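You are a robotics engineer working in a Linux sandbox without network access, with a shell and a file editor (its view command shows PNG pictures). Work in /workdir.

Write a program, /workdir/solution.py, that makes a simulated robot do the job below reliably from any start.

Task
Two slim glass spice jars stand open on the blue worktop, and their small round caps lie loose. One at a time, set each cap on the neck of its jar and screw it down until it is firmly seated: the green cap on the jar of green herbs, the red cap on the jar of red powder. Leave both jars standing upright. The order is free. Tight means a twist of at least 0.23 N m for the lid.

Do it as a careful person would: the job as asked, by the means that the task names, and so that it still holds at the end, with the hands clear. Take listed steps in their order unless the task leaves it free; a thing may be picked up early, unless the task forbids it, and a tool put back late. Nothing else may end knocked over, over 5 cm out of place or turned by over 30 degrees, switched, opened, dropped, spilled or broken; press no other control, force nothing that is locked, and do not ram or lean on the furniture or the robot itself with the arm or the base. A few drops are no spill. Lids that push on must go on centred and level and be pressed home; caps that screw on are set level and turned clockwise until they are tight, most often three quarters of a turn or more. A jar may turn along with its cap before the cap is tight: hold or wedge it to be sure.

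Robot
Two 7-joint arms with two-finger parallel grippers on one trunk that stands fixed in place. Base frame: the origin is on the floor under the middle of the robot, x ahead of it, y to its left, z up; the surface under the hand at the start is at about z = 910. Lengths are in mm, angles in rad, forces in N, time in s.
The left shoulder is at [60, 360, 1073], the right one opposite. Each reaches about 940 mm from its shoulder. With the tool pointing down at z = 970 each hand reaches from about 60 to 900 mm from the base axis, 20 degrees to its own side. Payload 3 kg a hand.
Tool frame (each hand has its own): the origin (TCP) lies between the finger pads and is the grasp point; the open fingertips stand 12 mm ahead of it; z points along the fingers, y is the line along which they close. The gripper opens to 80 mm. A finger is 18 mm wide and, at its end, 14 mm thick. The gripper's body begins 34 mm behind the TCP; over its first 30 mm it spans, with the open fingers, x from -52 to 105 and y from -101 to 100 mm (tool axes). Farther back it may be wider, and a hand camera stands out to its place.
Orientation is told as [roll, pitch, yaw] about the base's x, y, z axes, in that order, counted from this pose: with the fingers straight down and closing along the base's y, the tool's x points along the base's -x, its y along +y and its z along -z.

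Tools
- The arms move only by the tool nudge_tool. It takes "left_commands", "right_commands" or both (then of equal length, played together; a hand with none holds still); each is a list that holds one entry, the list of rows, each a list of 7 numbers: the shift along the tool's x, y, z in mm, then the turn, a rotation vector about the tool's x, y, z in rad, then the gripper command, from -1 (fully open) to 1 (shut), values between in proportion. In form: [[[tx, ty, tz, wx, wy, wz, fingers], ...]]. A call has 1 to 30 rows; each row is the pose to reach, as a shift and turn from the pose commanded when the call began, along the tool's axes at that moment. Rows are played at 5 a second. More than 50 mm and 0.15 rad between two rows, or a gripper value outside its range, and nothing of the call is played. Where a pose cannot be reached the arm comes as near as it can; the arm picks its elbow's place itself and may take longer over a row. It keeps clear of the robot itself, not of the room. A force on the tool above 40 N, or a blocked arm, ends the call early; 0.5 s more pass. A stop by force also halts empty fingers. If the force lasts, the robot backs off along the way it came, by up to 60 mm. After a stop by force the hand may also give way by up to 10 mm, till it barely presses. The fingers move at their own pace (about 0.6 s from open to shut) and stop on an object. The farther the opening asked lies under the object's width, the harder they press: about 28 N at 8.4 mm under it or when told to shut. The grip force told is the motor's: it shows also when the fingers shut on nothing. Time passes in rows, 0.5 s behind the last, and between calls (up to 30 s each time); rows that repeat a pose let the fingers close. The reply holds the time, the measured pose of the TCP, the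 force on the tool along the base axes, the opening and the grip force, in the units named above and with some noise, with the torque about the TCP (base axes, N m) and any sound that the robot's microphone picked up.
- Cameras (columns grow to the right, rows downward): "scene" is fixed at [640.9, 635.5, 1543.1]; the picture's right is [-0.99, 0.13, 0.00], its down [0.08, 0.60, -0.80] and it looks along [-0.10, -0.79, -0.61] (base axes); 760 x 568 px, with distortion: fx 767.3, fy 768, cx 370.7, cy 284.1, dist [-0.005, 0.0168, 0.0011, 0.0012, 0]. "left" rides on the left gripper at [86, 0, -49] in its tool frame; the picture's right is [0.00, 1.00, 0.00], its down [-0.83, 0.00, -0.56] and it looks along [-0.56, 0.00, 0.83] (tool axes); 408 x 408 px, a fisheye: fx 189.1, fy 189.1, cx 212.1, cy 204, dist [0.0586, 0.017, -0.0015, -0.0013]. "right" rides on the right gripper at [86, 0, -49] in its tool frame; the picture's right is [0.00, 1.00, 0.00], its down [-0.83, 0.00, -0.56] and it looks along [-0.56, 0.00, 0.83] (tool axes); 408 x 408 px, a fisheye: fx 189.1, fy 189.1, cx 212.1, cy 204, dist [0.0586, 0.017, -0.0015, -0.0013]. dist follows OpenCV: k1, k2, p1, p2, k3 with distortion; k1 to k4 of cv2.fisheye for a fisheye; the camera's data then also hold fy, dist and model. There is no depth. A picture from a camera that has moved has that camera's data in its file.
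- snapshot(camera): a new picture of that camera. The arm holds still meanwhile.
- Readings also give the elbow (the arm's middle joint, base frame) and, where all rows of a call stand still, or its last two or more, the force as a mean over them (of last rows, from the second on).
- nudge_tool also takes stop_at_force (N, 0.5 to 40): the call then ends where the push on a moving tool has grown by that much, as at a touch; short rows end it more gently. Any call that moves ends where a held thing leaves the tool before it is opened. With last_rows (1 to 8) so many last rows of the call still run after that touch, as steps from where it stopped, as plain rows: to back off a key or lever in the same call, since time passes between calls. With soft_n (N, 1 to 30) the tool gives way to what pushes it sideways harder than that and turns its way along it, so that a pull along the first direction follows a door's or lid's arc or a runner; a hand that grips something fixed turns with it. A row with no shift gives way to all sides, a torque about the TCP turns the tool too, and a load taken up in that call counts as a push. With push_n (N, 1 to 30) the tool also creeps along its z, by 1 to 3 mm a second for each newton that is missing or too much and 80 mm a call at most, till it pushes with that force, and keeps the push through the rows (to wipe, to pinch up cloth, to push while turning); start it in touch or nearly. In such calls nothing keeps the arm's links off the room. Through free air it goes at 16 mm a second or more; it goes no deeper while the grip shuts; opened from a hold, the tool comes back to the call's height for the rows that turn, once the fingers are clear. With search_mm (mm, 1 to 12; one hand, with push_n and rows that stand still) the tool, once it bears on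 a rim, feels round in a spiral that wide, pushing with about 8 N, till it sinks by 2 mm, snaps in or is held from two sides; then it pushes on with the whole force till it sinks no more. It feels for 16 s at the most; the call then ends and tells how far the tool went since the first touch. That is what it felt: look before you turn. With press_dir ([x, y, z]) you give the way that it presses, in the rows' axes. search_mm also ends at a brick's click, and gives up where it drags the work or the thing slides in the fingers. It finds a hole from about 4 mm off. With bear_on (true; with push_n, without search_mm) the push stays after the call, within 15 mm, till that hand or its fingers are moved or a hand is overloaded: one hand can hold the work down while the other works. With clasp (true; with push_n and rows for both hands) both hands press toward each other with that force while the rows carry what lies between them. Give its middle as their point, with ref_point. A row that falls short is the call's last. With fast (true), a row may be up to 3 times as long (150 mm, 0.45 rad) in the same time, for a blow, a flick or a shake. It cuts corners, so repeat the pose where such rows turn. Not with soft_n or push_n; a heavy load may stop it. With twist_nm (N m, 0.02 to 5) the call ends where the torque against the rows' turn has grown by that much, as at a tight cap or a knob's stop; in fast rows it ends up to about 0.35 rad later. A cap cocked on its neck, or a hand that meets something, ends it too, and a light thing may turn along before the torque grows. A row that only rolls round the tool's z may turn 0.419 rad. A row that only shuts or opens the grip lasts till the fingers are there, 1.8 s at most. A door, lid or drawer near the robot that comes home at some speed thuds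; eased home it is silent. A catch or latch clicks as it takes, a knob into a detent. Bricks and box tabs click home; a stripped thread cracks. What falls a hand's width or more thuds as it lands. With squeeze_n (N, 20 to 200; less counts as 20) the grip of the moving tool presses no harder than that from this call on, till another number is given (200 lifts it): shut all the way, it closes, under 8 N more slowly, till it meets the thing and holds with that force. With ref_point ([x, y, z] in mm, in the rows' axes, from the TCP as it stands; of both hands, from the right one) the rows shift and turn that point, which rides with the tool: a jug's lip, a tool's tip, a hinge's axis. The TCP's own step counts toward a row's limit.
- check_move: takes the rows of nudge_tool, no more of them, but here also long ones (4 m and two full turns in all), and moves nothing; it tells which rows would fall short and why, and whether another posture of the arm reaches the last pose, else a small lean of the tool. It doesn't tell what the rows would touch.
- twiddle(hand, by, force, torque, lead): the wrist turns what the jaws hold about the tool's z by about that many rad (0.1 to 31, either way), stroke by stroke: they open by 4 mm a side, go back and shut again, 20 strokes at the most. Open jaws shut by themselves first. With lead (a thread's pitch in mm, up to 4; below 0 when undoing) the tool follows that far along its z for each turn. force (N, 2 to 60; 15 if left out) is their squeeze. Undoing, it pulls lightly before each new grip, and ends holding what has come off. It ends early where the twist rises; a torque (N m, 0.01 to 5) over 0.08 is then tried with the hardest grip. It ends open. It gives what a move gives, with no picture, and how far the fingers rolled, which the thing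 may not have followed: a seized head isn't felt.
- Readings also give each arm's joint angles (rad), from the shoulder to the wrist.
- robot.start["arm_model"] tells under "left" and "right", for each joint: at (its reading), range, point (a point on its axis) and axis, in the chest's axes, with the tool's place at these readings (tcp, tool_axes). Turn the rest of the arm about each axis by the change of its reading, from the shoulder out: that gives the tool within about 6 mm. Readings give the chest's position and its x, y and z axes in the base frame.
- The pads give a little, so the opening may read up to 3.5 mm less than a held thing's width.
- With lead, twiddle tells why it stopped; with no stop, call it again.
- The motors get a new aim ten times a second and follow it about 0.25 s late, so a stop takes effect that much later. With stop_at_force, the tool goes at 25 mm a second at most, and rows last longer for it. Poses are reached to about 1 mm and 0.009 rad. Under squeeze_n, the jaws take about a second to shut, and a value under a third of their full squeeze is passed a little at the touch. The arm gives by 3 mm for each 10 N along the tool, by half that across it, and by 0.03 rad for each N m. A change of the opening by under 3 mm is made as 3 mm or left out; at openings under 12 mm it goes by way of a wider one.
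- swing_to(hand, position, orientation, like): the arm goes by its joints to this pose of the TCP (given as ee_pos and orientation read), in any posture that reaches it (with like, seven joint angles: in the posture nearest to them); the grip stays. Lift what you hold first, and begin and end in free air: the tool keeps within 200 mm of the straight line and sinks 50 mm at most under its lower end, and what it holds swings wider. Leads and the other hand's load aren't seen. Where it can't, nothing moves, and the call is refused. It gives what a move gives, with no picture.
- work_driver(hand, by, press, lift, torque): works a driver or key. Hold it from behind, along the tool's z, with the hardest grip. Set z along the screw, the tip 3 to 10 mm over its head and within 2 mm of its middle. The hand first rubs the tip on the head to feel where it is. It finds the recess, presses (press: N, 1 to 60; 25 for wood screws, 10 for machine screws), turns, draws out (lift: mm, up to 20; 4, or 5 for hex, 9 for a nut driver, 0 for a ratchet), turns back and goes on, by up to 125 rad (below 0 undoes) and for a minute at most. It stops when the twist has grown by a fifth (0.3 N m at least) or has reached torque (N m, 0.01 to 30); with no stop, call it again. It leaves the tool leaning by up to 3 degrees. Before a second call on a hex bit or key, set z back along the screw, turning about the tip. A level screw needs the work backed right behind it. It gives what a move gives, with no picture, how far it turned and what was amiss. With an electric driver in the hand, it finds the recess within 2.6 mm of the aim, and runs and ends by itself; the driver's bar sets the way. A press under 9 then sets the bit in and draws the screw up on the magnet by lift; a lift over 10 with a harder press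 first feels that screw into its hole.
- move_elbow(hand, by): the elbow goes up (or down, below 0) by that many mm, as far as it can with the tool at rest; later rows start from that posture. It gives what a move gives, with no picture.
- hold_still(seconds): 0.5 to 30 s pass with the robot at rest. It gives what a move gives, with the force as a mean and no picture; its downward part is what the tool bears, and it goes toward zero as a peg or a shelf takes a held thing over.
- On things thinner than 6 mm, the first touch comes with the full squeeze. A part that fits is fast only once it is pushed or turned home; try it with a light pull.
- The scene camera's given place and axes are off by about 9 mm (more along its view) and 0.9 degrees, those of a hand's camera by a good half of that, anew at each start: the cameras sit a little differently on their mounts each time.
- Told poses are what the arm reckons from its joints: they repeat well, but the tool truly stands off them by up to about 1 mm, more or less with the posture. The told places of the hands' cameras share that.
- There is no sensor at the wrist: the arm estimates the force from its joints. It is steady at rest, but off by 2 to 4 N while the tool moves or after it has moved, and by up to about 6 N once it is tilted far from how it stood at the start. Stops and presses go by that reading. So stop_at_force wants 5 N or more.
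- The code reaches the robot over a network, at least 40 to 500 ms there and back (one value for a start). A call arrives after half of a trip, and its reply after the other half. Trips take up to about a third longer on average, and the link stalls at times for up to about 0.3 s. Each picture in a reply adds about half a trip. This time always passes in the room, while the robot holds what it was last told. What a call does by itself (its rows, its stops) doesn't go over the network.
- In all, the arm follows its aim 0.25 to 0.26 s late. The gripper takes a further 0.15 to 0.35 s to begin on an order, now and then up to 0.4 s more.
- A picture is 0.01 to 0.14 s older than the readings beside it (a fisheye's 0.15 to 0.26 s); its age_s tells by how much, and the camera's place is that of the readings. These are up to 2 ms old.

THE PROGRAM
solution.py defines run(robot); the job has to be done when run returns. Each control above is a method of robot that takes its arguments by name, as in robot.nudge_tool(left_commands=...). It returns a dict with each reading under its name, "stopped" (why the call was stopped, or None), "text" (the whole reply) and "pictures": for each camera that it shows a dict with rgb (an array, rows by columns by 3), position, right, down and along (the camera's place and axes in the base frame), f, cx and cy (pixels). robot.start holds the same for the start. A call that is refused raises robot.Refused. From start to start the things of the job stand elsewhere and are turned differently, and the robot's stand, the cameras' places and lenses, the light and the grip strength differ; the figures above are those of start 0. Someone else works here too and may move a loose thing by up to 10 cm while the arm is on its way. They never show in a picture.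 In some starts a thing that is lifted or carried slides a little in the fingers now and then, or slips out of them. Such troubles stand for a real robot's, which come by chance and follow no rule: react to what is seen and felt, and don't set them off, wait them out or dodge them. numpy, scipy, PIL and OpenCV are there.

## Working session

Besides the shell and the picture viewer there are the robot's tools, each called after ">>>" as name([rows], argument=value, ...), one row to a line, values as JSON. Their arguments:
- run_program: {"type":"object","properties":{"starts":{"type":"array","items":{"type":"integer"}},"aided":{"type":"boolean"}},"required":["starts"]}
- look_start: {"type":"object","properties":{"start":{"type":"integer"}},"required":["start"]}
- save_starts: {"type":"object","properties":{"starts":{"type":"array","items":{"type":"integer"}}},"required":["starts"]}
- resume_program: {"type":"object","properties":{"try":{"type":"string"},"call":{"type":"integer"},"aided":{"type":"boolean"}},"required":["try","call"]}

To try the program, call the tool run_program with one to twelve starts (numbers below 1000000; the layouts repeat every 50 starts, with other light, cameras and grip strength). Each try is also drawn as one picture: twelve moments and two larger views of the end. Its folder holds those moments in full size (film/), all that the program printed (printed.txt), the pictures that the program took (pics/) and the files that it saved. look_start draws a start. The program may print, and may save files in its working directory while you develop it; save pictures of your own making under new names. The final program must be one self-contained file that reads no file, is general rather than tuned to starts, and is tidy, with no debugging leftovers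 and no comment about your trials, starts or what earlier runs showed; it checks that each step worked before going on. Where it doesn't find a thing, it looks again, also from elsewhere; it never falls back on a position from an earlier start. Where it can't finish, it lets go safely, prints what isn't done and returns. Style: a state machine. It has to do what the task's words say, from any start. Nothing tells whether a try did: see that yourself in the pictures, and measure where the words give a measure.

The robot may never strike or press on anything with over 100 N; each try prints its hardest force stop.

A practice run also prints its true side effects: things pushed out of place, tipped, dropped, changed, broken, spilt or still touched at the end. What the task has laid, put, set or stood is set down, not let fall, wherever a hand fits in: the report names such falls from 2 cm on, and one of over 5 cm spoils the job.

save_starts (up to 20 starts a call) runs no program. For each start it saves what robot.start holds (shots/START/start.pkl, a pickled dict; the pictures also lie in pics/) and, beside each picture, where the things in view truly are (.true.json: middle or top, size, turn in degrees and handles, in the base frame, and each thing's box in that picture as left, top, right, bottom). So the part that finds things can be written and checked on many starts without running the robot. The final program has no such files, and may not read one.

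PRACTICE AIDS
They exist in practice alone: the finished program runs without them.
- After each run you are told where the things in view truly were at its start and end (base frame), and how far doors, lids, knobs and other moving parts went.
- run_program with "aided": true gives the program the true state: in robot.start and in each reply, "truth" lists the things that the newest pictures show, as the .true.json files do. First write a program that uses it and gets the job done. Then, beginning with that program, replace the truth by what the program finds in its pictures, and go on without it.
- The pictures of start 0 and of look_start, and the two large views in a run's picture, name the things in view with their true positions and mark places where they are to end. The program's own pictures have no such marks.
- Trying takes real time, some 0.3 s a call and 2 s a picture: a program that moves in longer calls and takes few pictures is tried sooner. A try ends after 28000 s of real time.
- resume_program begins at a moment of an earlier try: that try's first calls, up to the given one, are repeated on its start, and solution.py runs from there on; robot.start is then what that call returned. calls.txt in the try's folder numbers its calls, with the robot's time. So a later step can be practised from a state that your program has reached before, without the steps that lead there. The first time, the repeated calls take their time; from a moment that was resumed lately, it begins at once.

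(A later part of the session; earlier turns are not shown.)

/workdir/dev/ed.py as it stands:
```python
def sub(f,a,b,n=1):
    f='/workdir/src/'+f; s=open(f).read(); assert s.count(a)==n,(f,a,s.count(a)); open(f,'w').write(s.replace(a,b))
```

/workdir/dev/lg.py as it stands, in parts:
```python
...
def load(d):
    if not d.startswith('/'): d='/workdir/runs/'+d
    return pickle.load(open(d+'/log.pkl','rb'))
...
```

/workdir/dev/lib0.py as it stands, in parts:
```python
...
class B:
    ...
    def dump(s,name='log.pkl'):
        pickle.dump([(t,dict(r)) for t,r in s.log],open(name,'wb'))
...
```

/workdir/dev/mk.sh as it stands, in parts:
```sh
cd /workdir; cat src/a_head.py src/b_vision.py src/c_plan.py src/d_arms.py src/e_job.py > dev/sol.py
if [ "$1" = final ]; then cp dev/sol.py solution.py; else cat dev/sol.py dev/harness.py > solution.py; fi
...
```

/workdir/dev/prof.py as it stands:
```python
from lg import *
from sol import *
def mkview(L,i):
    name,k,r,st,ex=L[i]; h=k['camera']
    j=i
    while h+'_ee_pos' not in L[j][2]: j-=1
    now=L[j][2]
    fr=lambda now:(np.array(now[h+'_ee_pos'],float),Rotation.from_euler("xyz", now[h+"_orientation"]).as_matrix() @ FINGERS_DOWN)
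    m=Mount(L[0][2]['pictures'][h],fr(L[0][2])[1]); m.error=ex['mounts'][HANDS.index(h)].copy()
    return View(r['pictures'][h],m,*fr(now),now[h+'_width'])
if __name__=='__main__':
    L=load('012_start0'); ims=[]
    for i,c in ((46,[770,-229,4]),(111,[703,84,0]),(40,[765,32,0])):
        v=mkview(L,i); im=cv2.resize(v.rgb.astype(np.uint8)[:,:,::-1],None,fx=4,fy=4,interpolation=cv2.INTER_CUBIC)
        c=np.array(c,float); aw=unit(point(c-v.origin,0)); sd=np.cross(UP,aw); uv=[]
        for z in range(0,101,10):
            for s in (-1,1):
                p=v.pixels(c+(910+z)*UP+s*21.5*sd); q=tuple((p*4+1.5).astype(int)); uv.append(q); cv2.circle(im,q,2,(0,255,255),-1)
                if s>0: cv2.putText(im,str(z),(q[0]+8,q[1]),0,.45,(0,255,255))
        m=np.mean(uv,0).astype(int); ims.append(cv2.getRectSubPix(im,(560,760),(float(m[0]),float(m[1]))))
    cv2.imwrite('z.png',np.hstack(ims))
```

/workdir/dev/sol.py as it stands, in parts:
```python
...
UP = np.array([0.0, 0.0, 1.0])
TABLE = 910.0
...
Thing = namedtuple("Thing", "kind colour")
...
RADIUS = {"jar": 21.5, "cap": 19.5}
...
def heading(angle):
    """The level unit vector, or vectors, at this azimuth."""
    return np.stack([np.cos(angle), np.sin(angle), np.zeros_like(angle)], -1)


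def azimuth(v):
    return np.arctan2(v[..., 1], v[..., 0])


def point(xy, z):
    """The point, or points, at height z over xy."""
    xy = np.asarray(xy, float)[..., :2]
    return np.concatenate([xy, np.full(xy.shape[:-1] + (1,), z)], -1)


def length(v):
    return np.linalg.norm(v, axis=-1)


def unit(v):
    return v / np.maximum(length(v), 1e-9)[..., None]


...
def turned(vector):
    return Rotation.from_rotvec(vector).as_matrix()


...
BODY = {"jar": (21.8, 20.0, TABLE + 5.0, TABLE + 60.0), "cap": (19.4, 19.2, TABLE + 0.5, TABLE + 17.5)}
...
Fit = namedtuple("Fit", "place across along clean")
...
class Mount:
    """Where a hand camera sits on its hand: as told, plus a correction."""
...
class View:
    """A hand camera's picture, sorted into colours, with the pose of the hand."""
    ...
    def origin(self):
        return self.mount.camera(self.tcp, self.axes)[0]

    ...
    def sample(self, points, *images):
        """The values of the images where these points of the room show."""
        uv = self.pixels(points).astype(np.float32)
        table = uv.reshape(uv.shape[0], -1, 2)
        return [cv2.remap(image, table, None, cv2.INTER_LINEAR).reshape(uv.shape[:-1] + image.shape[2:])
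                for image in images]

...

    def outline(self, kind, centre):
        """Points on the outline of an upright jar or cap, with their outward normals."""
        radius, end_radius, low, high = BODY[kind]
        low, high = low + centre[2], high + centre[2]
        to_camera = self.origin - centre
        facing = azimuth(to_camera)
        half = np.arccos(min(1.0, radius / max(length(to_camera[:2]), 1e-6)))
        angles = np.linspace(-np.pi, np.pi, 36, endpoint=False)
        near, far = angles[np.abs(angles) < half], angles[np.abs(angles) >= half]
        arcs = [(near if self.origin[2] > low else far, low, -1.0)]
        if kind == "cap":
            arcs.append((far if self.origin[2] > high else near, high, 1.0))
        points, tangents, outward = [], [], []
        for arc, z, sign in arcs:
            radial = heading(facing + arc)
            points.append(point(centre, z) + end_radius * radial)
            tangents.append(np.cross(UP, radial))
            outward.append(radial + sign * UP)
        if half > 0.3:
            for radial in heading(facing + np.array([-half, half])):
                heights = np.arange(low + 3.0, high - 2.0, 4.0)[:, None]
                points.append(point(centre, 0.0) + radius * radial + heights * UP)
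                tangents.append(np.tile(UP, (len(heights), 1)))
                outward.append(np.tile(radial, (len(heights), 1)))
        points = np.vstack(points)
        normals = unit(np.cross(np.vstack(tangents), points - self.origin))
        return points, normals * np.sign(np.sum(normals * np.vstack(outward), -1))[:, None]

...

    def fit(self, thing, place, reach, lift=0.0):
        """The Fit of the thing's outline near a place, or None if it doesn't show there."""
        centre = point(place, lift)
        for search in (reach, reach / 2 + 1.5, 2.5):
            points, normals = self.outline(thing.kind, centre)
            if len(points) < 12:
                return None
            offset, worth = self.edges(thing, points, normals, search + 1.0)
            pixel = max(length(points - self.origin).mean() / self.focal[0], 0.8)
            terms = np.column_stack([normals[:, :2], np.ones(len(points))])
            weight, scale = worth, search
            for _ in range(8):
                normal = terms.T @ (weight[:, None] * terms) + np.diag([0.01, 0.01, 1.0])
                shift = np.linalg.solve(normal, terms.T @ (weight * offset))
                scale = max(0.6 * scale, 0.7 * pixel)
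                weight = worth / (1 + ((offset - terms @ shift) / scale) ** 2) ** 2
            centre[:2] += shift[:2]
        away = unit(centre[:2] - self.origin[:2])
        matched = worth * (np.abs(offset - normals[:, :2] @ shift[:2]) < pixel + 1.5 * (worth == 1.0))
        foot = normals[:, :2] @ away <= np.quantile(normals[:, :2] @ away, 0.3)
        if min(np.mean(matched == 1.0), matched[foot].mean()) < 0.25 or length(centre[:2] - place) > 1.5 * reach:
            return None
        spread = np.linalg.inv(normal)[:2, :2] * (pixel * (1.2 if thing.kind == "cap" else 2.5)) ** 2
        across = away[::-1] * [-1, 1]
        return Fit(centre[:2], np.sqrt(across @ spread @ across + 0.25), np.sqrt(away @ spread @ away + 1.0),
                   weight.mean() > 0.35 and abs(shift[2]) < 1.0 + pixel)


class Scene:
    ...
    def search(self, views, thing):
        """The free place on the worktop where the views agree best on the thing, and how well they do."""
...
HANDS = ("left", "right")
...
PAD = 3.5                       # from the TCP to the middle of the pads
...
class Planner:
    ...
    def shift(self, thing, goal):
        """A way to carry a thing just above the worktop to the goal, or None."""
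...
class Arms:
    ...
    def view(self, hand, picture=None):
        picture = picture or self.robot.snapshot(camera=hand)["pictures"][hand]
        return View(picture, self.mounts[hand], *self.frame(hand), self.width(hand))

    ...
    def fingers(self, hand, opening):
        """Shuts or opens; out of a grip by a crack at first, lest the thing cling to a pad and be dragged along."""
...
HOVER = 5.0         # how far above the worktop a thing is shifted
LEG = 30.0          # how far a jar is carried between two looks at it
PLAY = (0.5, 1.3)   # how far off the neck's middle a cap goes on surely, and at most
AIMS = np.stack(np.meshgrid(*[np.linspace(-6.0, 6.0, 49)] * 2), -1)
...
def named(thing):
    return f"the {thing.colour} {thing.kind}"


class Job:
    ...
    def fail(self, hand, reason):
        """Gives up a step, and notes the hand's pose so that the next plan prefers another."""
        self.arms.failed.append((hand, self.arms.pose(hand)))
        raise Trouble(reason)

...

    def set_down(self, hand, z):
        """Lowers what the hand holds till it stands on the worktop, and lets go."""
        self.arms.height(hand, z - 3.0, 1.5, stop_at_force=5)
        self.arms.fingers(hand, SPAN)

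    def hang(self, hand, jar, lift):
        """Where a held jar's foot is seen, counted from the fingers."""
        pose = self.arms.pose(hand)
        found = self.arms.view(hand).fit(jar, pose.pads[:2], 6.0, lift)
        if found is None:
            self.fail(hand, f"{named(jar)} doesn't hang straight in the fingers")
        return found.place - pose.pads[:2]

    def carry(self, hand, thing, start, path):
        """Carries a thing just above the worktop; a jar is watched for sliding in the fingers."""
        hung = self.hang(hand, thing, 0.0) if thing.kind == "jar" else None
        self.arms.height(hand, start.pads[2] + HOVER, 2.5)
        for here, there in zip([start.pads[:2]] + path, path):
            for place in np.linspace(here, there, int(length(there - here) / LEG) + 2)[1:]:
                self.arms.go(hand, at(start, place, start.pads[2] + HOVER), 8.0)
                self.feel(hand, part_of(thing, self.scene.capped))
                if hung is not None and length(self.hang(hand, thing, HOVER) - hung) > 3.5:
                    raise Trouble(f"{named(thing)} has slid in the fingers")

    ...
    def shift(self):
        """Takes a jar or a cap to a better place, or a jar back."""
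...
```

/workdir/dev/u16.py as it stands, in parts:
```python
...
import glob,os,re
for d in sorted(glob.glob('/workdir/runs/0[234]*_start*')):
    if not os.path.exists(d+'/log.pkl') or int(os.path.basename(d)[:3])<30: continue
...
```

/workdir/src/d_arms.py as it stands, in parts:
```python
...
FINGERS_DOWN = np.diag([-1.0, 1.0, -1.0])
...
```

View /workdir/runs/046_start231/film.png

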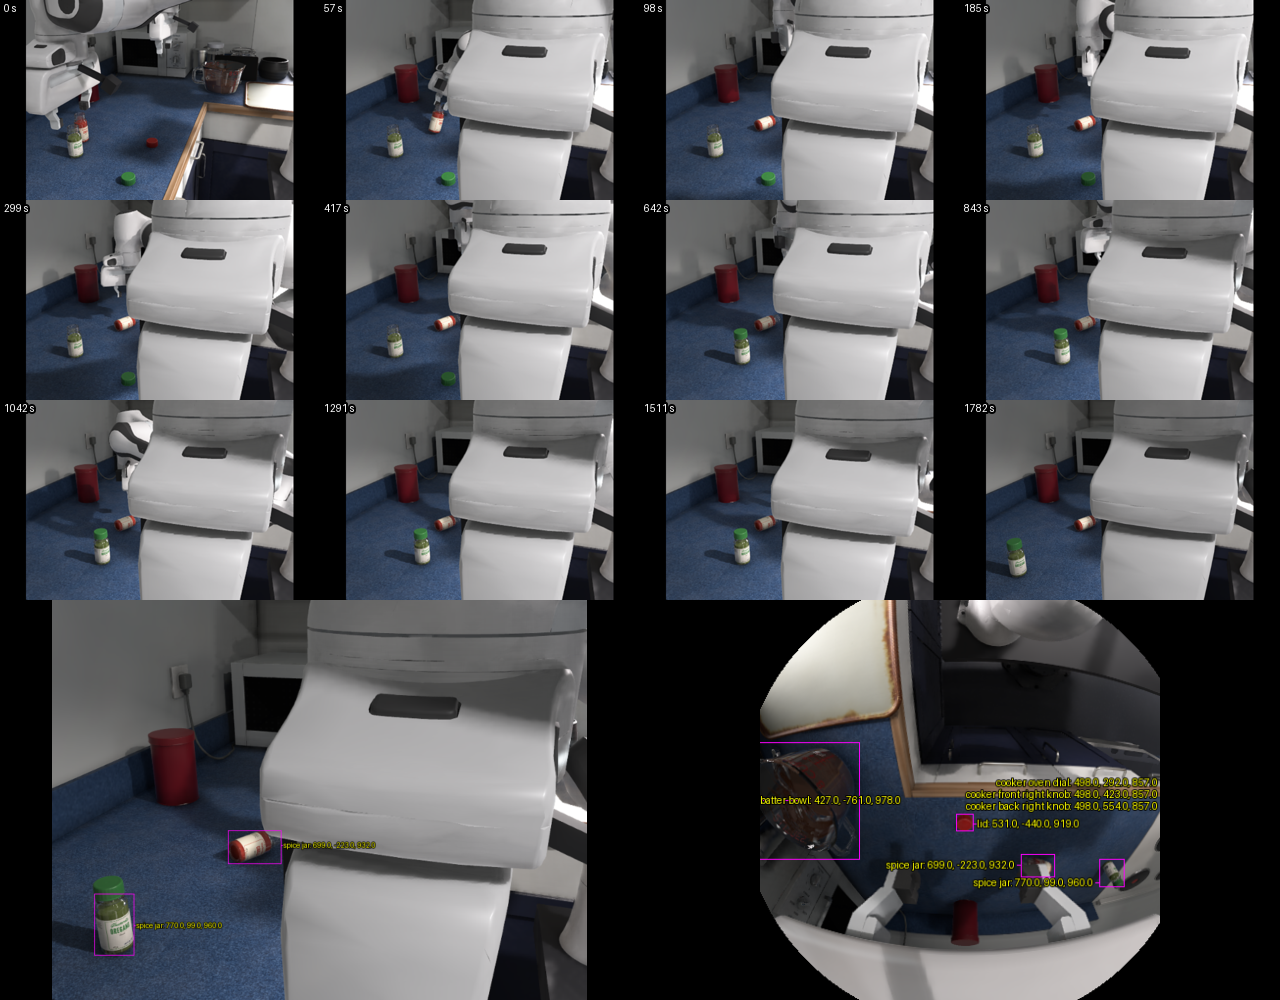

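View /workdir/dev/z.png

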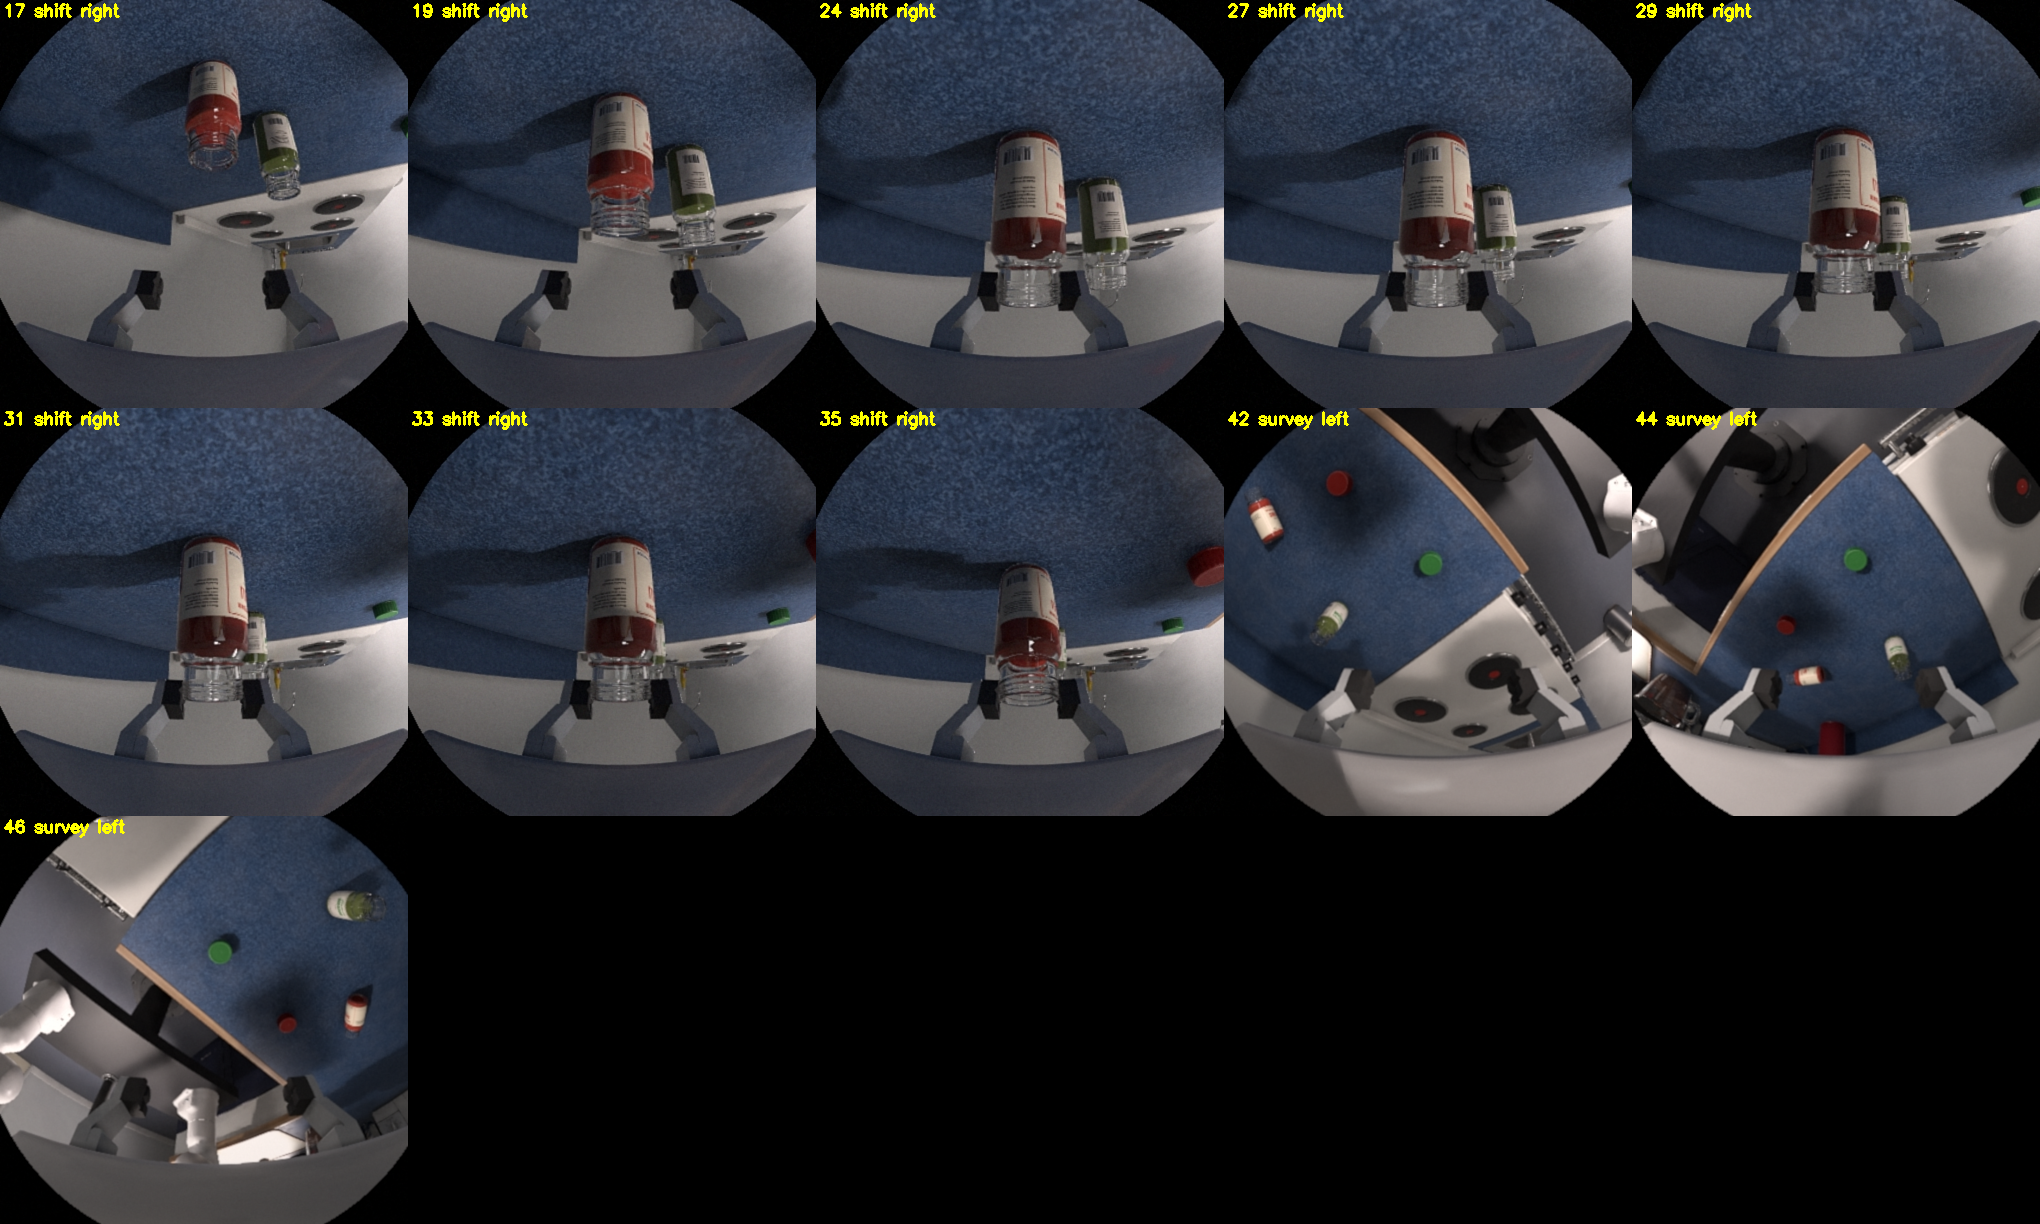

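```bash
cd /workdir/dev && cat > u17.py <<'EOF'
# hang measurements of a run
from prof import *
import re
def hangs(L):
    for i,e in enumerate(L):
        if e[3][-2:]==['hang','view'] or (e[0]=='snapshot' and 'hang' in e[3]):
            h=e[1]['camera']; v=mkview(L,i); pads=v.tcp+PAD*v.axes[:,2]
            c=re.search(r"colour='(\w+)'",e[4]['step'])[1]
            lift=0. if 'grip' in L[i-1][3] else HOVER
            f=v.fit(Thing('jar',c),pads[:2],6.,lift)
            yield i,h,v,pads,f,lift,c
if __name__=='__main__':
    L=load(sys.argv[1]); a,b=int(sys.argv[2]),int(sys.argv[3])
    for i,h,v,pads,f,lift,c in hangs(L):
        if a<=i<b:
            out=heading(azimuth(v.axes[:,0]))[:2]; M=np.array([out,v.axes[:2,1]]).T
            print(i,pads,'hang',f and (f.place-pads[:2])@M,f and f.clean,'F',L[i-1][2][h+'_ft_force'],'T',L[i-1][2][h+'_torque'],'w',L[i-1][2][h+'_width'])
EOF
python u17.py 046_start231 0 60
```

```text
24 [ 808.3  -83.4 1002.5] hang [1.6 0.6] True F [2.3, 1.8, 2.4] T [-0.36, 0.19, 0.15] w 32.5
27 [ 788.8 -105.5 1008.2] hang [0.3 1.2] True F [0.9, 3.5, -1.8] T [-0.4, 0.33, -0.1] w 32.5
29 [ 768.7 -127.7 1008.8] hang [ 3.1 -0.5] True F [1.3, 0.3, 2.6] T [-0.29, 0.07, 0.04] w 32.2
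31 [ 749.5 -148.7 1009. ] hang [2.8 0.5] True F [1.3, 5.0, 4.0] T [-0.47, -0.09, -0.03] w 32.2
33 [ 729.6 -170.8 1009. ] hang [2.2 0.1] True F [5.3, 4.3, 7.7] T [-0.05, 0.03, 0.16] w 32.2
35 [ 709.4 -196.3 1007.3] hang None None F [3.1, 0.8, 5.9] T [-0.37, -0.05, 0.2] w 32.2
```

```bash
cd /workdir/dev && cat > u18.py <<'EOF'
# true motion of carried jars relative to the pads (aided runs)
from prof import *
import glob,os,re
for d in sorted(glob.glob('/workdir/runs/0[1234]*_start*')):
    if not os.path.exists(d+'/log.pkl') or os.path.basename(d)[:3] in('044','045'): continue
    L=load(d)
    if not L[0][2].get('truth'): continue
    cur=None
    for i,e in enumerate(L):
        if not e[3] or e[3][0]!='shift' or "kind='jar'" not in e[4].get('step',''): cur=None; continue
        if e[0]!='nudge_tool': continue
        h='left' if 'left_commands' in e[1] else 'right'; r=e[2]
        tcp=np.array(r[h+'_ee_pos']); ax=Rotation.from_euler('xyz',r[h+'_orientation']).as_matrix()@FINGERS_DOWN; pads=tcp+PAD*ax[:,2]
        t=[t for t in r.get('truth') or [] if t['name']=='spice jar' and np.hypot(*(np.array(t['centre'][:2])-pads[:2]))<60]
        if not t: continue
        t=min(t,key=lambda t:np.hypot(*(np.array(t['centre'][:2])-pads[:2])))
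        M=np.array([heading(np.arctan2(ax[0,1],-ax[1,1])),ax[:,1],UP]).T
        rel=(np.array(t['centre'])-pads)@M
        if 'grip' in e[3]: cur=rel; t0=t['tilt']; p0=pads; last=pads; continue
        if cur is None or e[4]['opening'][h]!=0: cur=None; continue
        if length(rel-cur)>2.4 or abs(t['tilt']-t0)>2:
            print(os.path.basename(d),i,e[3][1:3],'lean %.2f'%np.arctan2(-ax[2,0],-ax[2,2]),'gripz %.0f'%p0[2],'up %.0f'%(pads[2]-p0[2]),'leg',((pads-last)@M).round(),'d',(rel-cur).round(),'tilt',t0,'>',t['tilt'],'jar z',t['centre'][2],'Fz',r[h+'_ft_force'][2],'w',r[h+'_width'],flush=True); cur=rel; t0=t['tilt']
        last=pads
EOF
timeout 570 python u18.py 2>&1 | cut -c1-200
```

```text
Traceback (most recent call last):
  File "/workdir/dev/u18.py", line 7, in <module>
    if not L[0][2].get('truth'): continue
           ~~~~^^^
IndexError: tuple index out of range
```

```bash
cd /workdir/dev && sed -i "s/    if not L\[0\]\[2\].get('truth'): continue/    if len(L[0])<5 or not L[0][2].get('truth'): continue/" u18.py && timeout 570 python u18.py 2>&1 | cut -c1-200
```

```text
012_start0 84 ['go', 'move'] lean 0.44 gripz 1002 up 5 leg [  57. -104.    0.] d [-13.   6.  -3.] tilt 0 > 18 jar z 962.0 Fz 1.4 w 33.9
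024_start0 51 ['carry', 'go'] lean 0.00 gripz 1002 up 6 leg [  6. -24.   0.] d [-2.  4. -5.] tilt 1 > 5 jar z 961.0 Fz 0.1 w 32.9
025_start7 36 ['carry', 'go'] lean -0.01 gripz 1002 up 6 leg [ 27. -10.   0.] d [-5.  1. -4.] tilt 0 > 4 jar z 961.0 Fz -0.4 w 32.3
027_start8 196 ['carry', 'go'] lean 0.44 gripz 986 up 5 leg [-19. -16.  -0.] d [ 5.  1. -4.] tilt 0 > 3 jar z 961.0 Fz -1.0 w 40.8
027_start9 191 ['carry', 'go'] lean 0.20 gripz 984 up 5 leg [-16.  22.   0.] d [ 0. -0. -4.] tilt 0 > 0 jar z 961.0 Fz -0.6 w 41.1
027_start9 231 ['carry', 'go'] lean 0.44 gripz 985 up 6 leg [-14.  22.   1.] d [ 1. -0. -6.] tilt 0 > 0 jar z 960.0 Fz -0.9 w 41.1
035_start25 28 ['carry', 'go'] lean 0.01 gripz 1002 up 6 leg [30. -3.  1.] d [-11.  -0.  -6.] tilt 0 > 3 jar z 961.0 Fz 1.4 w 32.7
035_start27 214 ['carry', 'go'] lean 0.01 gripz 984 up 6 leg [ 10. -24.   1.] d [-3.  3. -5.] tilt 0 > 5 jar z 961.0 Fz -0.4 w 41.3
035_start31 26 ['carry', 'go'] lean 0.61 gripz 1002 up 6 leg [29.  7.  2.] d [-0.  0. -3.] tilt 0 > 0 jar z 963.0 Fz -1.7 w 32.5
035_start31 258 ['carry', 'go'] lean 0.20 gripz 985 up 7 leg [-30.   1.   2.] d [ 8. -0. -6.] tilt 0 > 5 jar z 961.0 Fz 3.1 w 41.6
039_start0 25 ['carry', 'go'] lean 0.44 gripz 1002 up 6 leg [16. 25.  2.] d [-2. -4. -5.] tilt 0 > 5 jar z 961.0 Fz 1.5 w 33.6
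039_start0 62 ['carry', 'go'] lean 0.44 gripz 1003 up 6 leg [22. 11.  1.] d [-6. -2. -5.] tilt 0 > 4 jar z 961.0 Fz 1.6 w 33.2
039_start0 369 ['carry', 'go'] lean 0.00 gripz 1002 up 6 leg [23. 12.  1.] d [-7. -3. -5.] tilt 0 > 7 jar z 961.0 Fz 2.9 w 32.5
039_start6 32 ['carry', 'go'] lean -0.00 gripz 1002 up 6 leg [ 12. -24.   1.] d [-1.  0. -6.] tilt 0 > 0 jar z 960.0 Fz -1.2 w 32.2
039_start6 40 ['carry', 'go'] lean -0.00 gripz 1002 up 6 leg [20. 11.  1.] d [-6. -1.  1.] tilt 0 > 8 jar z 962.0 Fz 9.8 w 32.2
042_start7 186 ['carry', 'go'] lean -0.00 gripz 1002 up 5 leg [-17. -20.   1.] d [ 4.  3. -4.] tilt 0 > 5 jar z 961.0 Fz 1.9 w 32.5
```

```bash
cd /workdir/dev && cat > u19.py <<'EOF'
# collect all carries' hang pictures
from prof import *
import glob,os,re
out=[]
for d in sorted(glob.glob('/workdir/runs/0[234]*_start*')):
    if not os.path.exists(d+'/log.pkl') or os.path.basename(d)[:3] in('044','045') or int(os.path.basename(d)[:3])<24: continue
    L=load(d); cur=None
    for i,e in enumerate(L):
        if e[0]=='snapshot' and 'hang' in e[3]:
            h=e[1]['camera']; r=L[i-1][2]
            if 'grip' in L[i-1][3]: cur=[]; out.append((os.path.basename(d),cur))
            if cur is None: continue
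            tcp=np.array(r[h+'_ee_pos']); 
            t=[t for t in r.get('truth') or [] if t['name']=='spice jar' and np.hypot(*(np.array(t['centre'][:2])-tcp[:2]))<60]
            cur.append(dict(i=i,h=h,pic=e[2]['pictures'][h],now={k:v for k,v in r.items() if k.startswith(h)},pic0={k:v for k,v in L[0][2]['pictures'][h].items() if k!='rgb'},o0=L[0][2][h+'_orientation'],err=e[4]['mounts'][HANDS.index(h)],
                c=re.search(r"colour='(\w+)'",e[4]['step'])[1],true=t and min(t,key=lambda t:np.hypot(*(np.array(t['centre'][:2])-tcp[:2]))),last='set_down' in L[i+1][3] if i+1<len(L) else True))
pickle.dump(out,open('carries.pkl','wb')); print(len(out),sum(len(c) for _,c in out))
EOF
timeout 570 python u19.py; ls -la carries.pkl
```

```text
190 1088
-rw-r--r-- 1 agent agent 544780787 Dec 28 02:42 carries.pkl
```

```bash
cd /workdir/dev && cat > u20.py <<'EOF'
from sol import *
import pickle,sys
np.set_printoptions(precision=1,suppress=True,linewidth=220)
C=pickle.load(open('carries.pkl','rb'))
def mk(e):
    h=e['h']; ax=lambda o:Rotation.from_euler('xyz',o).as_matrix()@FINGERS_DOWN
    m=Mount(e['pic0'],ax(e['o0'])); m.error=e['err'].copy()
    return View(e['pic'],m,np.array(e['now'][h+'_ee_pos'],float),ax(e['now'][h+'_orientation']),e['now'][h+'_width'])
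def pattern(v,pts):
    light=cv2.GaussianBlur(np.log(v.sample(pts,v.rgb)[0]+10.),(0,0),1.0)
    return np.diff(light,axis=0)
if __name__=='__main__':
  res=[]
  for name,c in C:
    if len(c)<2: continue
    v0=mk(c[0]); pads=v0.tcp+PAD*v0.axes[:,2]
    side=21.5*heading(azimuth(v0.origin-pads)+np.linspace(-.9,.9,25))
    pts=point(pads,TABLE)+side+np.arange(0.,pads[2]-TABLE-12)[:,None,None]*UP
    local=(pts-v0.tcp)@v0.axes
    p0=pattern(v0,pts); o=''; prev=p0
    for e in c[1:]:
        v=mk(e); p=pattern(v,v.tcp+local@v.axes.T)
        ncc=lambda a,b:np.sum(a*b)/np.sqrt(np.sum(a*a)*np.sum(b*b))
        sc=[ncc(p0[8+0:-2],p[8-k:len(p)-2-k]) for k in range(-2,9)]; k=int(np.argmax(sc))-2
        tr=''
        if e['true']:
            rel=lambda e,v:np.array(e['true']['centre'])-v.tcp
            d=length(rel(e,v)-rel(c[0],v0)); tr='[%.0f]'%d if d>2.4 else ''
        o+=' %.2f%s%s'%(ncc(p0,p),'(%d:%.2f)'%(k,max(sc)) if k else '',tr)
    print(name,c[0]['i'],c[0]['c'][0],'%.1f %d'%(np.arctan2(-v0.axes[2,0],-v0.axes[2,2]),pads[2]),'T' if c[0]['true'] else '',o,flush=True)
EOF
timeout 570 python u20.py > /tmp/u20.out 2>&1; wc -l /tmp/u20.out; awk '{m=1; for(i=6;i<=NF;i++){ if($i=="T")continue; v=substr($i,1,5)+0; if(v<m)m=v}; print m, $0}' /tmp/u20.out | sort -n | head -62 | cut -c1-190
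```

```text
186 /tmp/u20.out
-0.13 027_start8 192 r 0.4 985 T  0.99 -0.13(8:0.68)[7]
-0.12 035_start25 24 g 0.0 1001 T  0.99 -0.12(4:-0.01)[12]
-0.09 027_start9 189 g 0.2 984 T  -0.08(4:0.97)[4] -0.07(4:0.97)[4] -0.09(4:0.96)[4] -0.09(4:0.96)[4] -0.08(4:0.96)[4]
-0.06 046_start202 241 r 0.4 985   -0.06(7:0.86)
-0.03 046_start209 26 g 0.4 1002   -0.03(5:0.93)
-0.01 046_start213 24 r 0.0 1001   -0.01(8:0.56)
0 042_start7 180 r -0.0 1002 T  0.99 0.99 0.00(8:0.51)[7]
0 046_start202 272 r 0.4 985   0.98 0.98 0.97 0.97 0.97 0.96 0.96 0.96 0.96 0.96 0.95 0.95 0.95 0.92 0.93 0.93 0.93 -0.00(4:0.91)
0 046_start209 61 g 0.6 1003   -0.00(5:0.90)
0.02 027_start9 229 g 0.4 985 T  0.02(6:0.97)[6]
0.02 046_start209 334 g 0.2 984   0.02(5:0.98)
0.04 043_start138 211 g -0.0 983   0.85 0.85 0.04(5:0.82)
0.04 046_start232 118 r -0.0 1002   1.00 0.99 0.04(-2:0.36)
0.05 035_start31 256 r 0.2 984 T  0.05(2:0.13)[10]
0.09 024_start0 49 r -0.0 1002 T  0.09(4:0.57)[6]
0.09 039_start0 23 r 0.4 1002 T  0.09(5:0.79)[7]
0.11 030_start13 493 r 0.0 983 T  0.11(2:0.13)
0.11 046_start232 252 g 0.2 984   0.98 0.11(8:0.52)
0.12 046_start231 24 r 0.6 1002   0.97 0.12(4:0.72) 0.12(4:0.71) 0.12(4:0.69) 0.12(3:0.42)
0.16 046_start212 130 g 0.6 1003   0.96 0.94 0.93 0.23(4:0.45) 0.16(4:0.30)
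0.17 039_start6 26 g -0.0 1002 T  0.98 0.97 0.20(4:0.95)[6] 0.19(4:0.95)[6] 0.17(4:0.95)[6] 0.18(4:0.94)[6] 0.34(-1:0.44)[8]
0.19 043_start107 24 r 0.0 1002   0.99 0.19(-2:0.48)
0.26 039_start0 363 g 0.0 1002 T  0.99 0.99 0.26(-2:0.46)[9]
0.3 035_start27 212 r 0.0 983 T  0.30(2:0.59)[6]
0.31 035_start31 24 r 0.6 1001 T  0.32(2:0.96)[3] 0.32(2:0.96)[3] 0.31(2:0.95)[3] 0.32(2:0.95)[3] 0.32(2:0.95)[3]
0.32 039_start0 54 r 0.4 1002 T  0.98 0.97 0.96 0.32(2:0.65)[7]
0.35 046_start213 55 r -0.0 1002   1.00 0.99 0.99 0.99 0.36(3:0.96) 0.36(3:0.96) 0.36(3:0.96) 0.35(3:0.95) 0.36(3:0.96) 0.36(3:0.96) 0.36(3:0.96) 0.37(3:0.96)
0.37 025_start7 24 r -0.0 1001 T  1.00 0.99 0.99 0.99 0.99 0.37(-1:0.56)[7]
0.53 046_start202 24 g -0.0 1002   0.61(-1:0.81) 0.53(-1:0.78)
0.55 030_start13 430 r 0.0 983 T  0.98 0.97 0.55
0.67 027_start8 224 r 0.0 983 T  0.98 0.68(2:0.97) 0.67(2:0.97) 0.67(2:0.97) 0.67(2:0.96)
0.73 027_start12 126 g 0.6 1002 T  0.94 0.85 0.82 0.79 0.79 0.73
0.74 025_start2 24 g 0.4 1002 T  0.94 0.92 0.90 0.91 0.87 0.84 0.83 0.81 0.77 0.78 0.75 0.74
0.74 043_start137 213 r 0.4 986   0.90 0.87 0.84 0.79 0.77 0.80 0.78 0.76 0.74
0.8 042_start37 26 r 0.4 1003 T  0.95 0.93 0.91 0.87 0.85 0.85 0.81 0.80 0.82
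0.8 043_start137 25 r 0.4 1002   0.97 0.94 0.93 0.90 0.90 0.86 0.84 0.82 0.80
0.8 046_start213 257 r -0.0 982   0.95 0.94 0.80 0.80 0.85 0.85 0.84 0.85 0.86 0.85 0.87 0.83 0.80
0.82 035_start13 210 r 0.0 983 T  0.96 0.97 0.93 0.82 0.97 0.97 0.97 0.97 0.97 0.95 0.96 0.96 0.95
0.85 025_start2 128 r 0.4 1002 T  0.98 0.96 0.95 0.94 0.94 0.92 0.93 0.92 0.90 0.89 0.86 0.85
0.86 035_start27 242 r -0.0 983 T  0.99 0.87(1:0.88) 0.86(1:0.88)
0.87 025_start4 115 g 0.0 1001 T  0.96 0.96 0.93 0.92 0.91 0.89 0.87
0.87 027_start12 264 g 0.4 986 T  0.91 0.92 0.90 0.91 0.87 0.88 0.88 0.88
0.87 035_start29 325 r -0.0 983 T  0.95 0.90 0.87
0.88 030_start2 106 r 0.4 1002 T  0.97 0.97 0.96 0.96 0.93 0.93 0.94 0.93 0.93 0.93 0.91 0.91 0.90 0.90 0.89 0.90 0.89 0.89 0.88
0.89 046_start212 264 g 0.4 985   0.96 0.92 0.92 0.91 0.92 0.91(1:0.93) 0.91(1:0.93) 0.90(1:0.92) 0.89(1:0.91)
0.9 030_start10 110 g 0.4 1002 T  0.95 0.93 0.91 0.90
0.9 042_start37 124 g -0.0 1002 T  0.91 0.90
0.9 043_start105 130 r 0.4 1001   0.94 0.90
0.9 046_start222 184 r -0.0 983   0.95 0.92 0.90 0.90
0.91 030_start10 240 r 0.0 982 T  0.92(1:0.96) 0.92(1:0.96) 0.91(1:0.96) 0.91(1:0.96) 0.91(1:0.96)
0.91 043_start138 26 g -0.0 1002   0.94 0.95 0.91
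0.91 046_start227 207 r -0.0 983   0.94 0.94 0.91 0.92 0.91 0.91
0.92 027_start9 26 g 0.4 1001 T  0.94 0.95 0.95 0.95 0.94 0.94 0.93 0.92
0.92 030_start22 212 r -0.0 982 T  0.96 0.95 0.92 0.92
0.92 035_start29 242 r -0.0 1002 T  0.98 0.95 0.92
0.92 043_start104 24 r 0.4 1002   0.99 0.98 0.98 0.98 0.97 0.96 0.92
0.92 043_start137 128 g -0.0 1002   0.96 0.92
0.92 046_start210 122 g 0.4 1002   0.94 0.92 0.92
0.92 046_start210 236 r -0.0 983   0.95 0.95 0.95 0.92 0.93
0.93 030_start10 221 g -0.0 983 T  0.97 0.97 0.93
0.93 030_start14 113 r 0.6 1002 T  0.98 0.98 0.97 0.96 0.95 0.94 0.93 0.93
0.93 035_start26 27 g 0.0 1001 T  0.93 0.94
```

```bash
cd /workdir/dev && cat > u21.py <<'EOF'
from u20 import *
import time
def face(v,centre,R,pads,top):
    pass
def tiltfit(v0,v):
    """tilt (about level axes, through the pads) and drop that best explain the later picture"""
    pads=v0.tcp+PAD*v0.axes[:,2]
    side=21.5*heading(azimuth(v0.origin-pads)+np.linspace(-.9,.9,25))
    pts=point(pads,TABLE)+side+np.arange(0.,68.)[:,None,None]*UP
    pat=lambda rgb:(lambda l:np.concatenate([np.diff(l,axis=0).ravel(),.5*np.diff(l,axis=1).ravel()]))(cv2.GaussianBlur(np.log(rgb+10.),(0,0),1.5))
    p0=unit(pat(v0.sample(pts,v0.rgb)[0])); best=(-1,)
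    out=heading(np.arctan2(v0.axes[0,1],-v0.axes[1,1])); y=v0.axes[:,1]
    for a in np.radians(np.arange(-30,31,2.)):
        for b in np.radians(np.arange(-16,17,2.)):
            R=turned(a*y+b*out)
            for dz in range(-2,12,2):
                q=pads+(pts-pads-dz*UP)@R.T
                s=p0@unit(pat(v0.sample(q,v.rgb)[0]))
                if s>best[0]: best=(s,np.degrees(a),np.degrees(b),dz)
    return best
for name,c in C:
    if name in('046_start231','046_start232','046_start202','043_start107','039_start6','039_start0','035_start25','035_start31','035_start27','042_start7','024_start0'):
        if len(c)<2 or not c[-1]['last']: continue
        v0=mk(c[0]); v=mk(c[-1])
        pads=v0.tcp+PAD*v0.axes[:,2]; side=21.5*heading(azimuth(v0.origin-pads)+np.linspace(-.9,.9,25)); pts=point(pads,TABLE)+side+np.arange(0.,pads[2]-TABLE-12)[:,None,None]*UP
        a,b=(unit(np.diff(cv2.GaussianBlur(np.log(r+10.),(0,0),1.),axis=0).ravel()) for r in v0.sample(pts,v0.rgb,v.rgb))
        if a@b<.5:
            t=time.time(); print(name,c[-1]['i'],'ncc %.2f'%(a@b),'fit %.2f %.0f %.0f %d'%tiltfit(v0,v),'true tilt',c[-1]['true'] and c[-1]['true']['tilt'],'leg',(v.tcp-mk(c[-2]).tcp).round(),'%.1fs'%(time.time()-t),flush=True)
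EOF
timeout 570 python u21.py
```

```text
024_start0 52 ncc 0.09 fit 0.95 -2 -6 4 true tilt 5 leg [-24.  -6.   6.] 1.1s
035_start25 29 ncc -0.12 fit 0.72 -10 0 -2 true tilt 3 leg [-30.  -3.   1.] 1.2s
035_start27 215 ncc 0.30 fit 0.91 -2 -4 2 true tilt 5 leg [-16. -21.   6.] 1.1s
035_start31 35 ncc 0.32 fit 0.97 0 0 2 true tilt 0 leg [-20. -22.  -1.] 1.1s
035_start31 259 ncc 0.05 fit 0.93 8 0 10 true tilt 5 leg [20. 22.  7.] 1.0s
039_start0 26 ncc 0.09 fit 0.95 -2 4 4 true tilt 5 leg [-29.   7.   6.] 1.2s
039_start0 63 ncc 0.32 fit 0.94 -4 2 2 true tilt 4 leg [-24.   5.   1.] 1.2s
039_start0 370 ncc 0.26 fit 0.95 -6 4 2 true tilt 7 leg [-19.  18.   1.] 1.2s
039_start6 41 ncc 0.34 fit 0.89 -8 0 4 true tilt 8 leg [22. -5.  1.] 1.2s
042_start7 187 ncc 0.00 fit 0.95 4 -4 6 true tilt 5 leg [ 11. -24.   1.] 1.2s
043_start107 29 ncc 0.19 fit 0.91 -4 -2 0 true tilt [] leg [-29.  -4.  -1.] 1.1s
046_start202 244 ncc -0.06 fit 0.94 2 -2 6 true tilt [] leg [22.  7.  6.] 1.1s
046_start202 309 ncc -0.00 fit 0.86 0 -2 4 true tilt [] leg [  7. -28.   0.] 1.1s
046_start231 35 ncc 0.12 fit 0.76 -22 2 4 true tilt [] leg [-20. -25.  -2.] 1.1s
046_start232 125 ncc 0.04 fit 0.88 -4 -2 -2 true tilt [] leg [-26.  -9.   0.] 1.2s
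046_start232 257 ncc 0.11 fit 0.94 4 4 10 true tilt [] leg [27. 11. -0.] 1.1s
```

```bash
cd /workdir/dev && cat > /tmp/e.py <<'EOF'
from ed import sub
sub('b_vision.py','''    def outline(self, kind, centre):
        """Points on the outline of an upright jar or cap, with their outward normals."""
        radius, end_radius, low, high = BODY[kind]
        low, high = low + centre[2], high + centre[2]
''','''    def has_slid(self, later, pads):
        """Whether the side of the jar that the pads hold here shows differently in a later view of this hand."""
        side = RADIUS["jar"] * heading(azimuth(self.origin - pads) + np.linspace(-0.9, 0.9, 25))
        face = point(pads, TABLE) + side + np.arange(0.0, pads[2] - TABLE - 12.0)[:, None, None] * UP
        before, after = (unit(np.diff(cv2.GaussianBlur(np.log(rgb + 10.0), (0, 0), 1.0), axis=0).ravel())
                         for rgb in self.sample(face, self.rgb, later.rgb))
        return before @ after < 0.5

    def outline(self, kind, centre):
        """Points on the outline of an upright jar or cap, with their outward normals."""
        radius, end_radius, low, high = BODY[kind]
''')
sub('b_vision.py','''reach, lift=0.0):''','''reach):''')
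sub('b_vision.py','''        centre = point(place, lift)
''','''        centre = point(place, 0.0)
''')
sub('b_vision.py','''        to_camera = self.origin - centre
''','''        to_camera = self.origin[:2] - centre
''')
sub('b_vision.py','''length(to_camera[:2])''','''length(to_camera)''')
sub('b_vision.py','''        centre = point(place, 0.0)
        for search''','''        centre = np.array(place, float)
        for search''')
sub('b_vision.py','''            centre[:2] += shift[:2]
        away = unit(centre[:2] - self.origin[:2])''','''            centre += shift[:2]
        away = unit(centre - self.origin[:2])''')
sub('b_vision.py','''length(centre[:2] - place) > 1.5''','''length(centre - place) > 1.5''')
sub('b_vision.py','''return Fit(centre[:2], ''','''return Fit(centre, ''')
sub('e_job.py','''    def hang(self, hand, jar, lift):
        """Where a held jar's foot is seen, counted from the fingers."""
        pose = self.arms.pose(hand)
        found = self.arms.view(hand).fit(jar, pose.pads[:2], 6.0, lift)
        if found is None:
            self.fail(hand, f"{named(jar)} doesn't hang straight in the fingers")
        return found.place - pose.pads[:2]

''','')
sub('e_job.py','''        hung = self.hang(hand, thing, 0.0) if thing.kind == "jar" else None
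''','''        gripped = self.arms.view(hand) if thing.kind == "jar" else None
        if gripped and gripped.fit(thing, start.pads[:2], 6.0) is None:
            self.fail(hand, f"{named(thing)} doesn't stand straight in the fingers")
''')
sub('e_job.py','''                if hung is not None and length(self.hang(hand, thing, HOVER) - hung) > 3.5:
''','''                if gripped and gripped.has_slid(self.arms.view(hand), start.pads):
''')
sub('e_job.py','''LEG = 30.0          # how far a jar is carried between two looks at it
''','''LEG = 20.0          # how far a jar goes between two looks at it: too little to topple it if its foot drags
''')
EOF
PYTHONPATH=. python /tmp/e.py && sh mk.sh && awk 'length>120' sol.py; python /tmp/unused.py; grep -n "outline(\|\.fit(" sol.py; cat > u22.py <<'EOF'
from u20 import *
n=[0,0]; bad=[]
for name,c in C:
    if len(c)<2: continue
    v0=mk(c[0]); pads=v0.tcp+PAD*v0.axes[:,2]
    f=v0.fit(Thing('jar',c[0]['c']),pads[:2],6.)
    r=[v0.has_slid(mk(e),pads) for e in c[1:]]
    if any(r) or f is None: print(name,c[0]['i'],'NOFIT' if f is None else '',''.join('X' if x else '.' for x in r))
EOF
timeout 500 python u22.py
```

```text
1365 solution.py
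once: __getitem__
set()
227:    def outline(self, kind, centre):
281:            points, normals = self.outline(thing.kind, centre)
360:        found = view.fit(thing, self[thing], reach)
1032:        if view.fit(thing, self.scene[thing], 6.0) is None:
1080:        if gripped and gripped.fit(thing, start.pads[:2], 6.0) is None:
024_start0 49  X
025_start7 24  .....X
027_start8 192  .X
027_start9 189  XXXXX
027_start9 229  X
030_start13 493  X
035_start25 24  .X
035_start27 212  X
035_start31 24  XXXXX
035_start31 256  X
039_start0 23  X
039_start0 54  ...X
039_start0 363  ..X
039_start6 26  ..XXXXX
042_start7 180  ..X
043_start107 24  .X
043_start138 211  ..X
046_start202 241  X
046_start202 272  .................X
046_start209 26  X
046_start209 61  X
046_start209 334  X
046_start212 130  ...XX
046_start213 24  X
046_start213 55  ....XXXXXXXX
046_start231 24  .XXXX
046_start232 118  ..X
046_start232 252  .X
```

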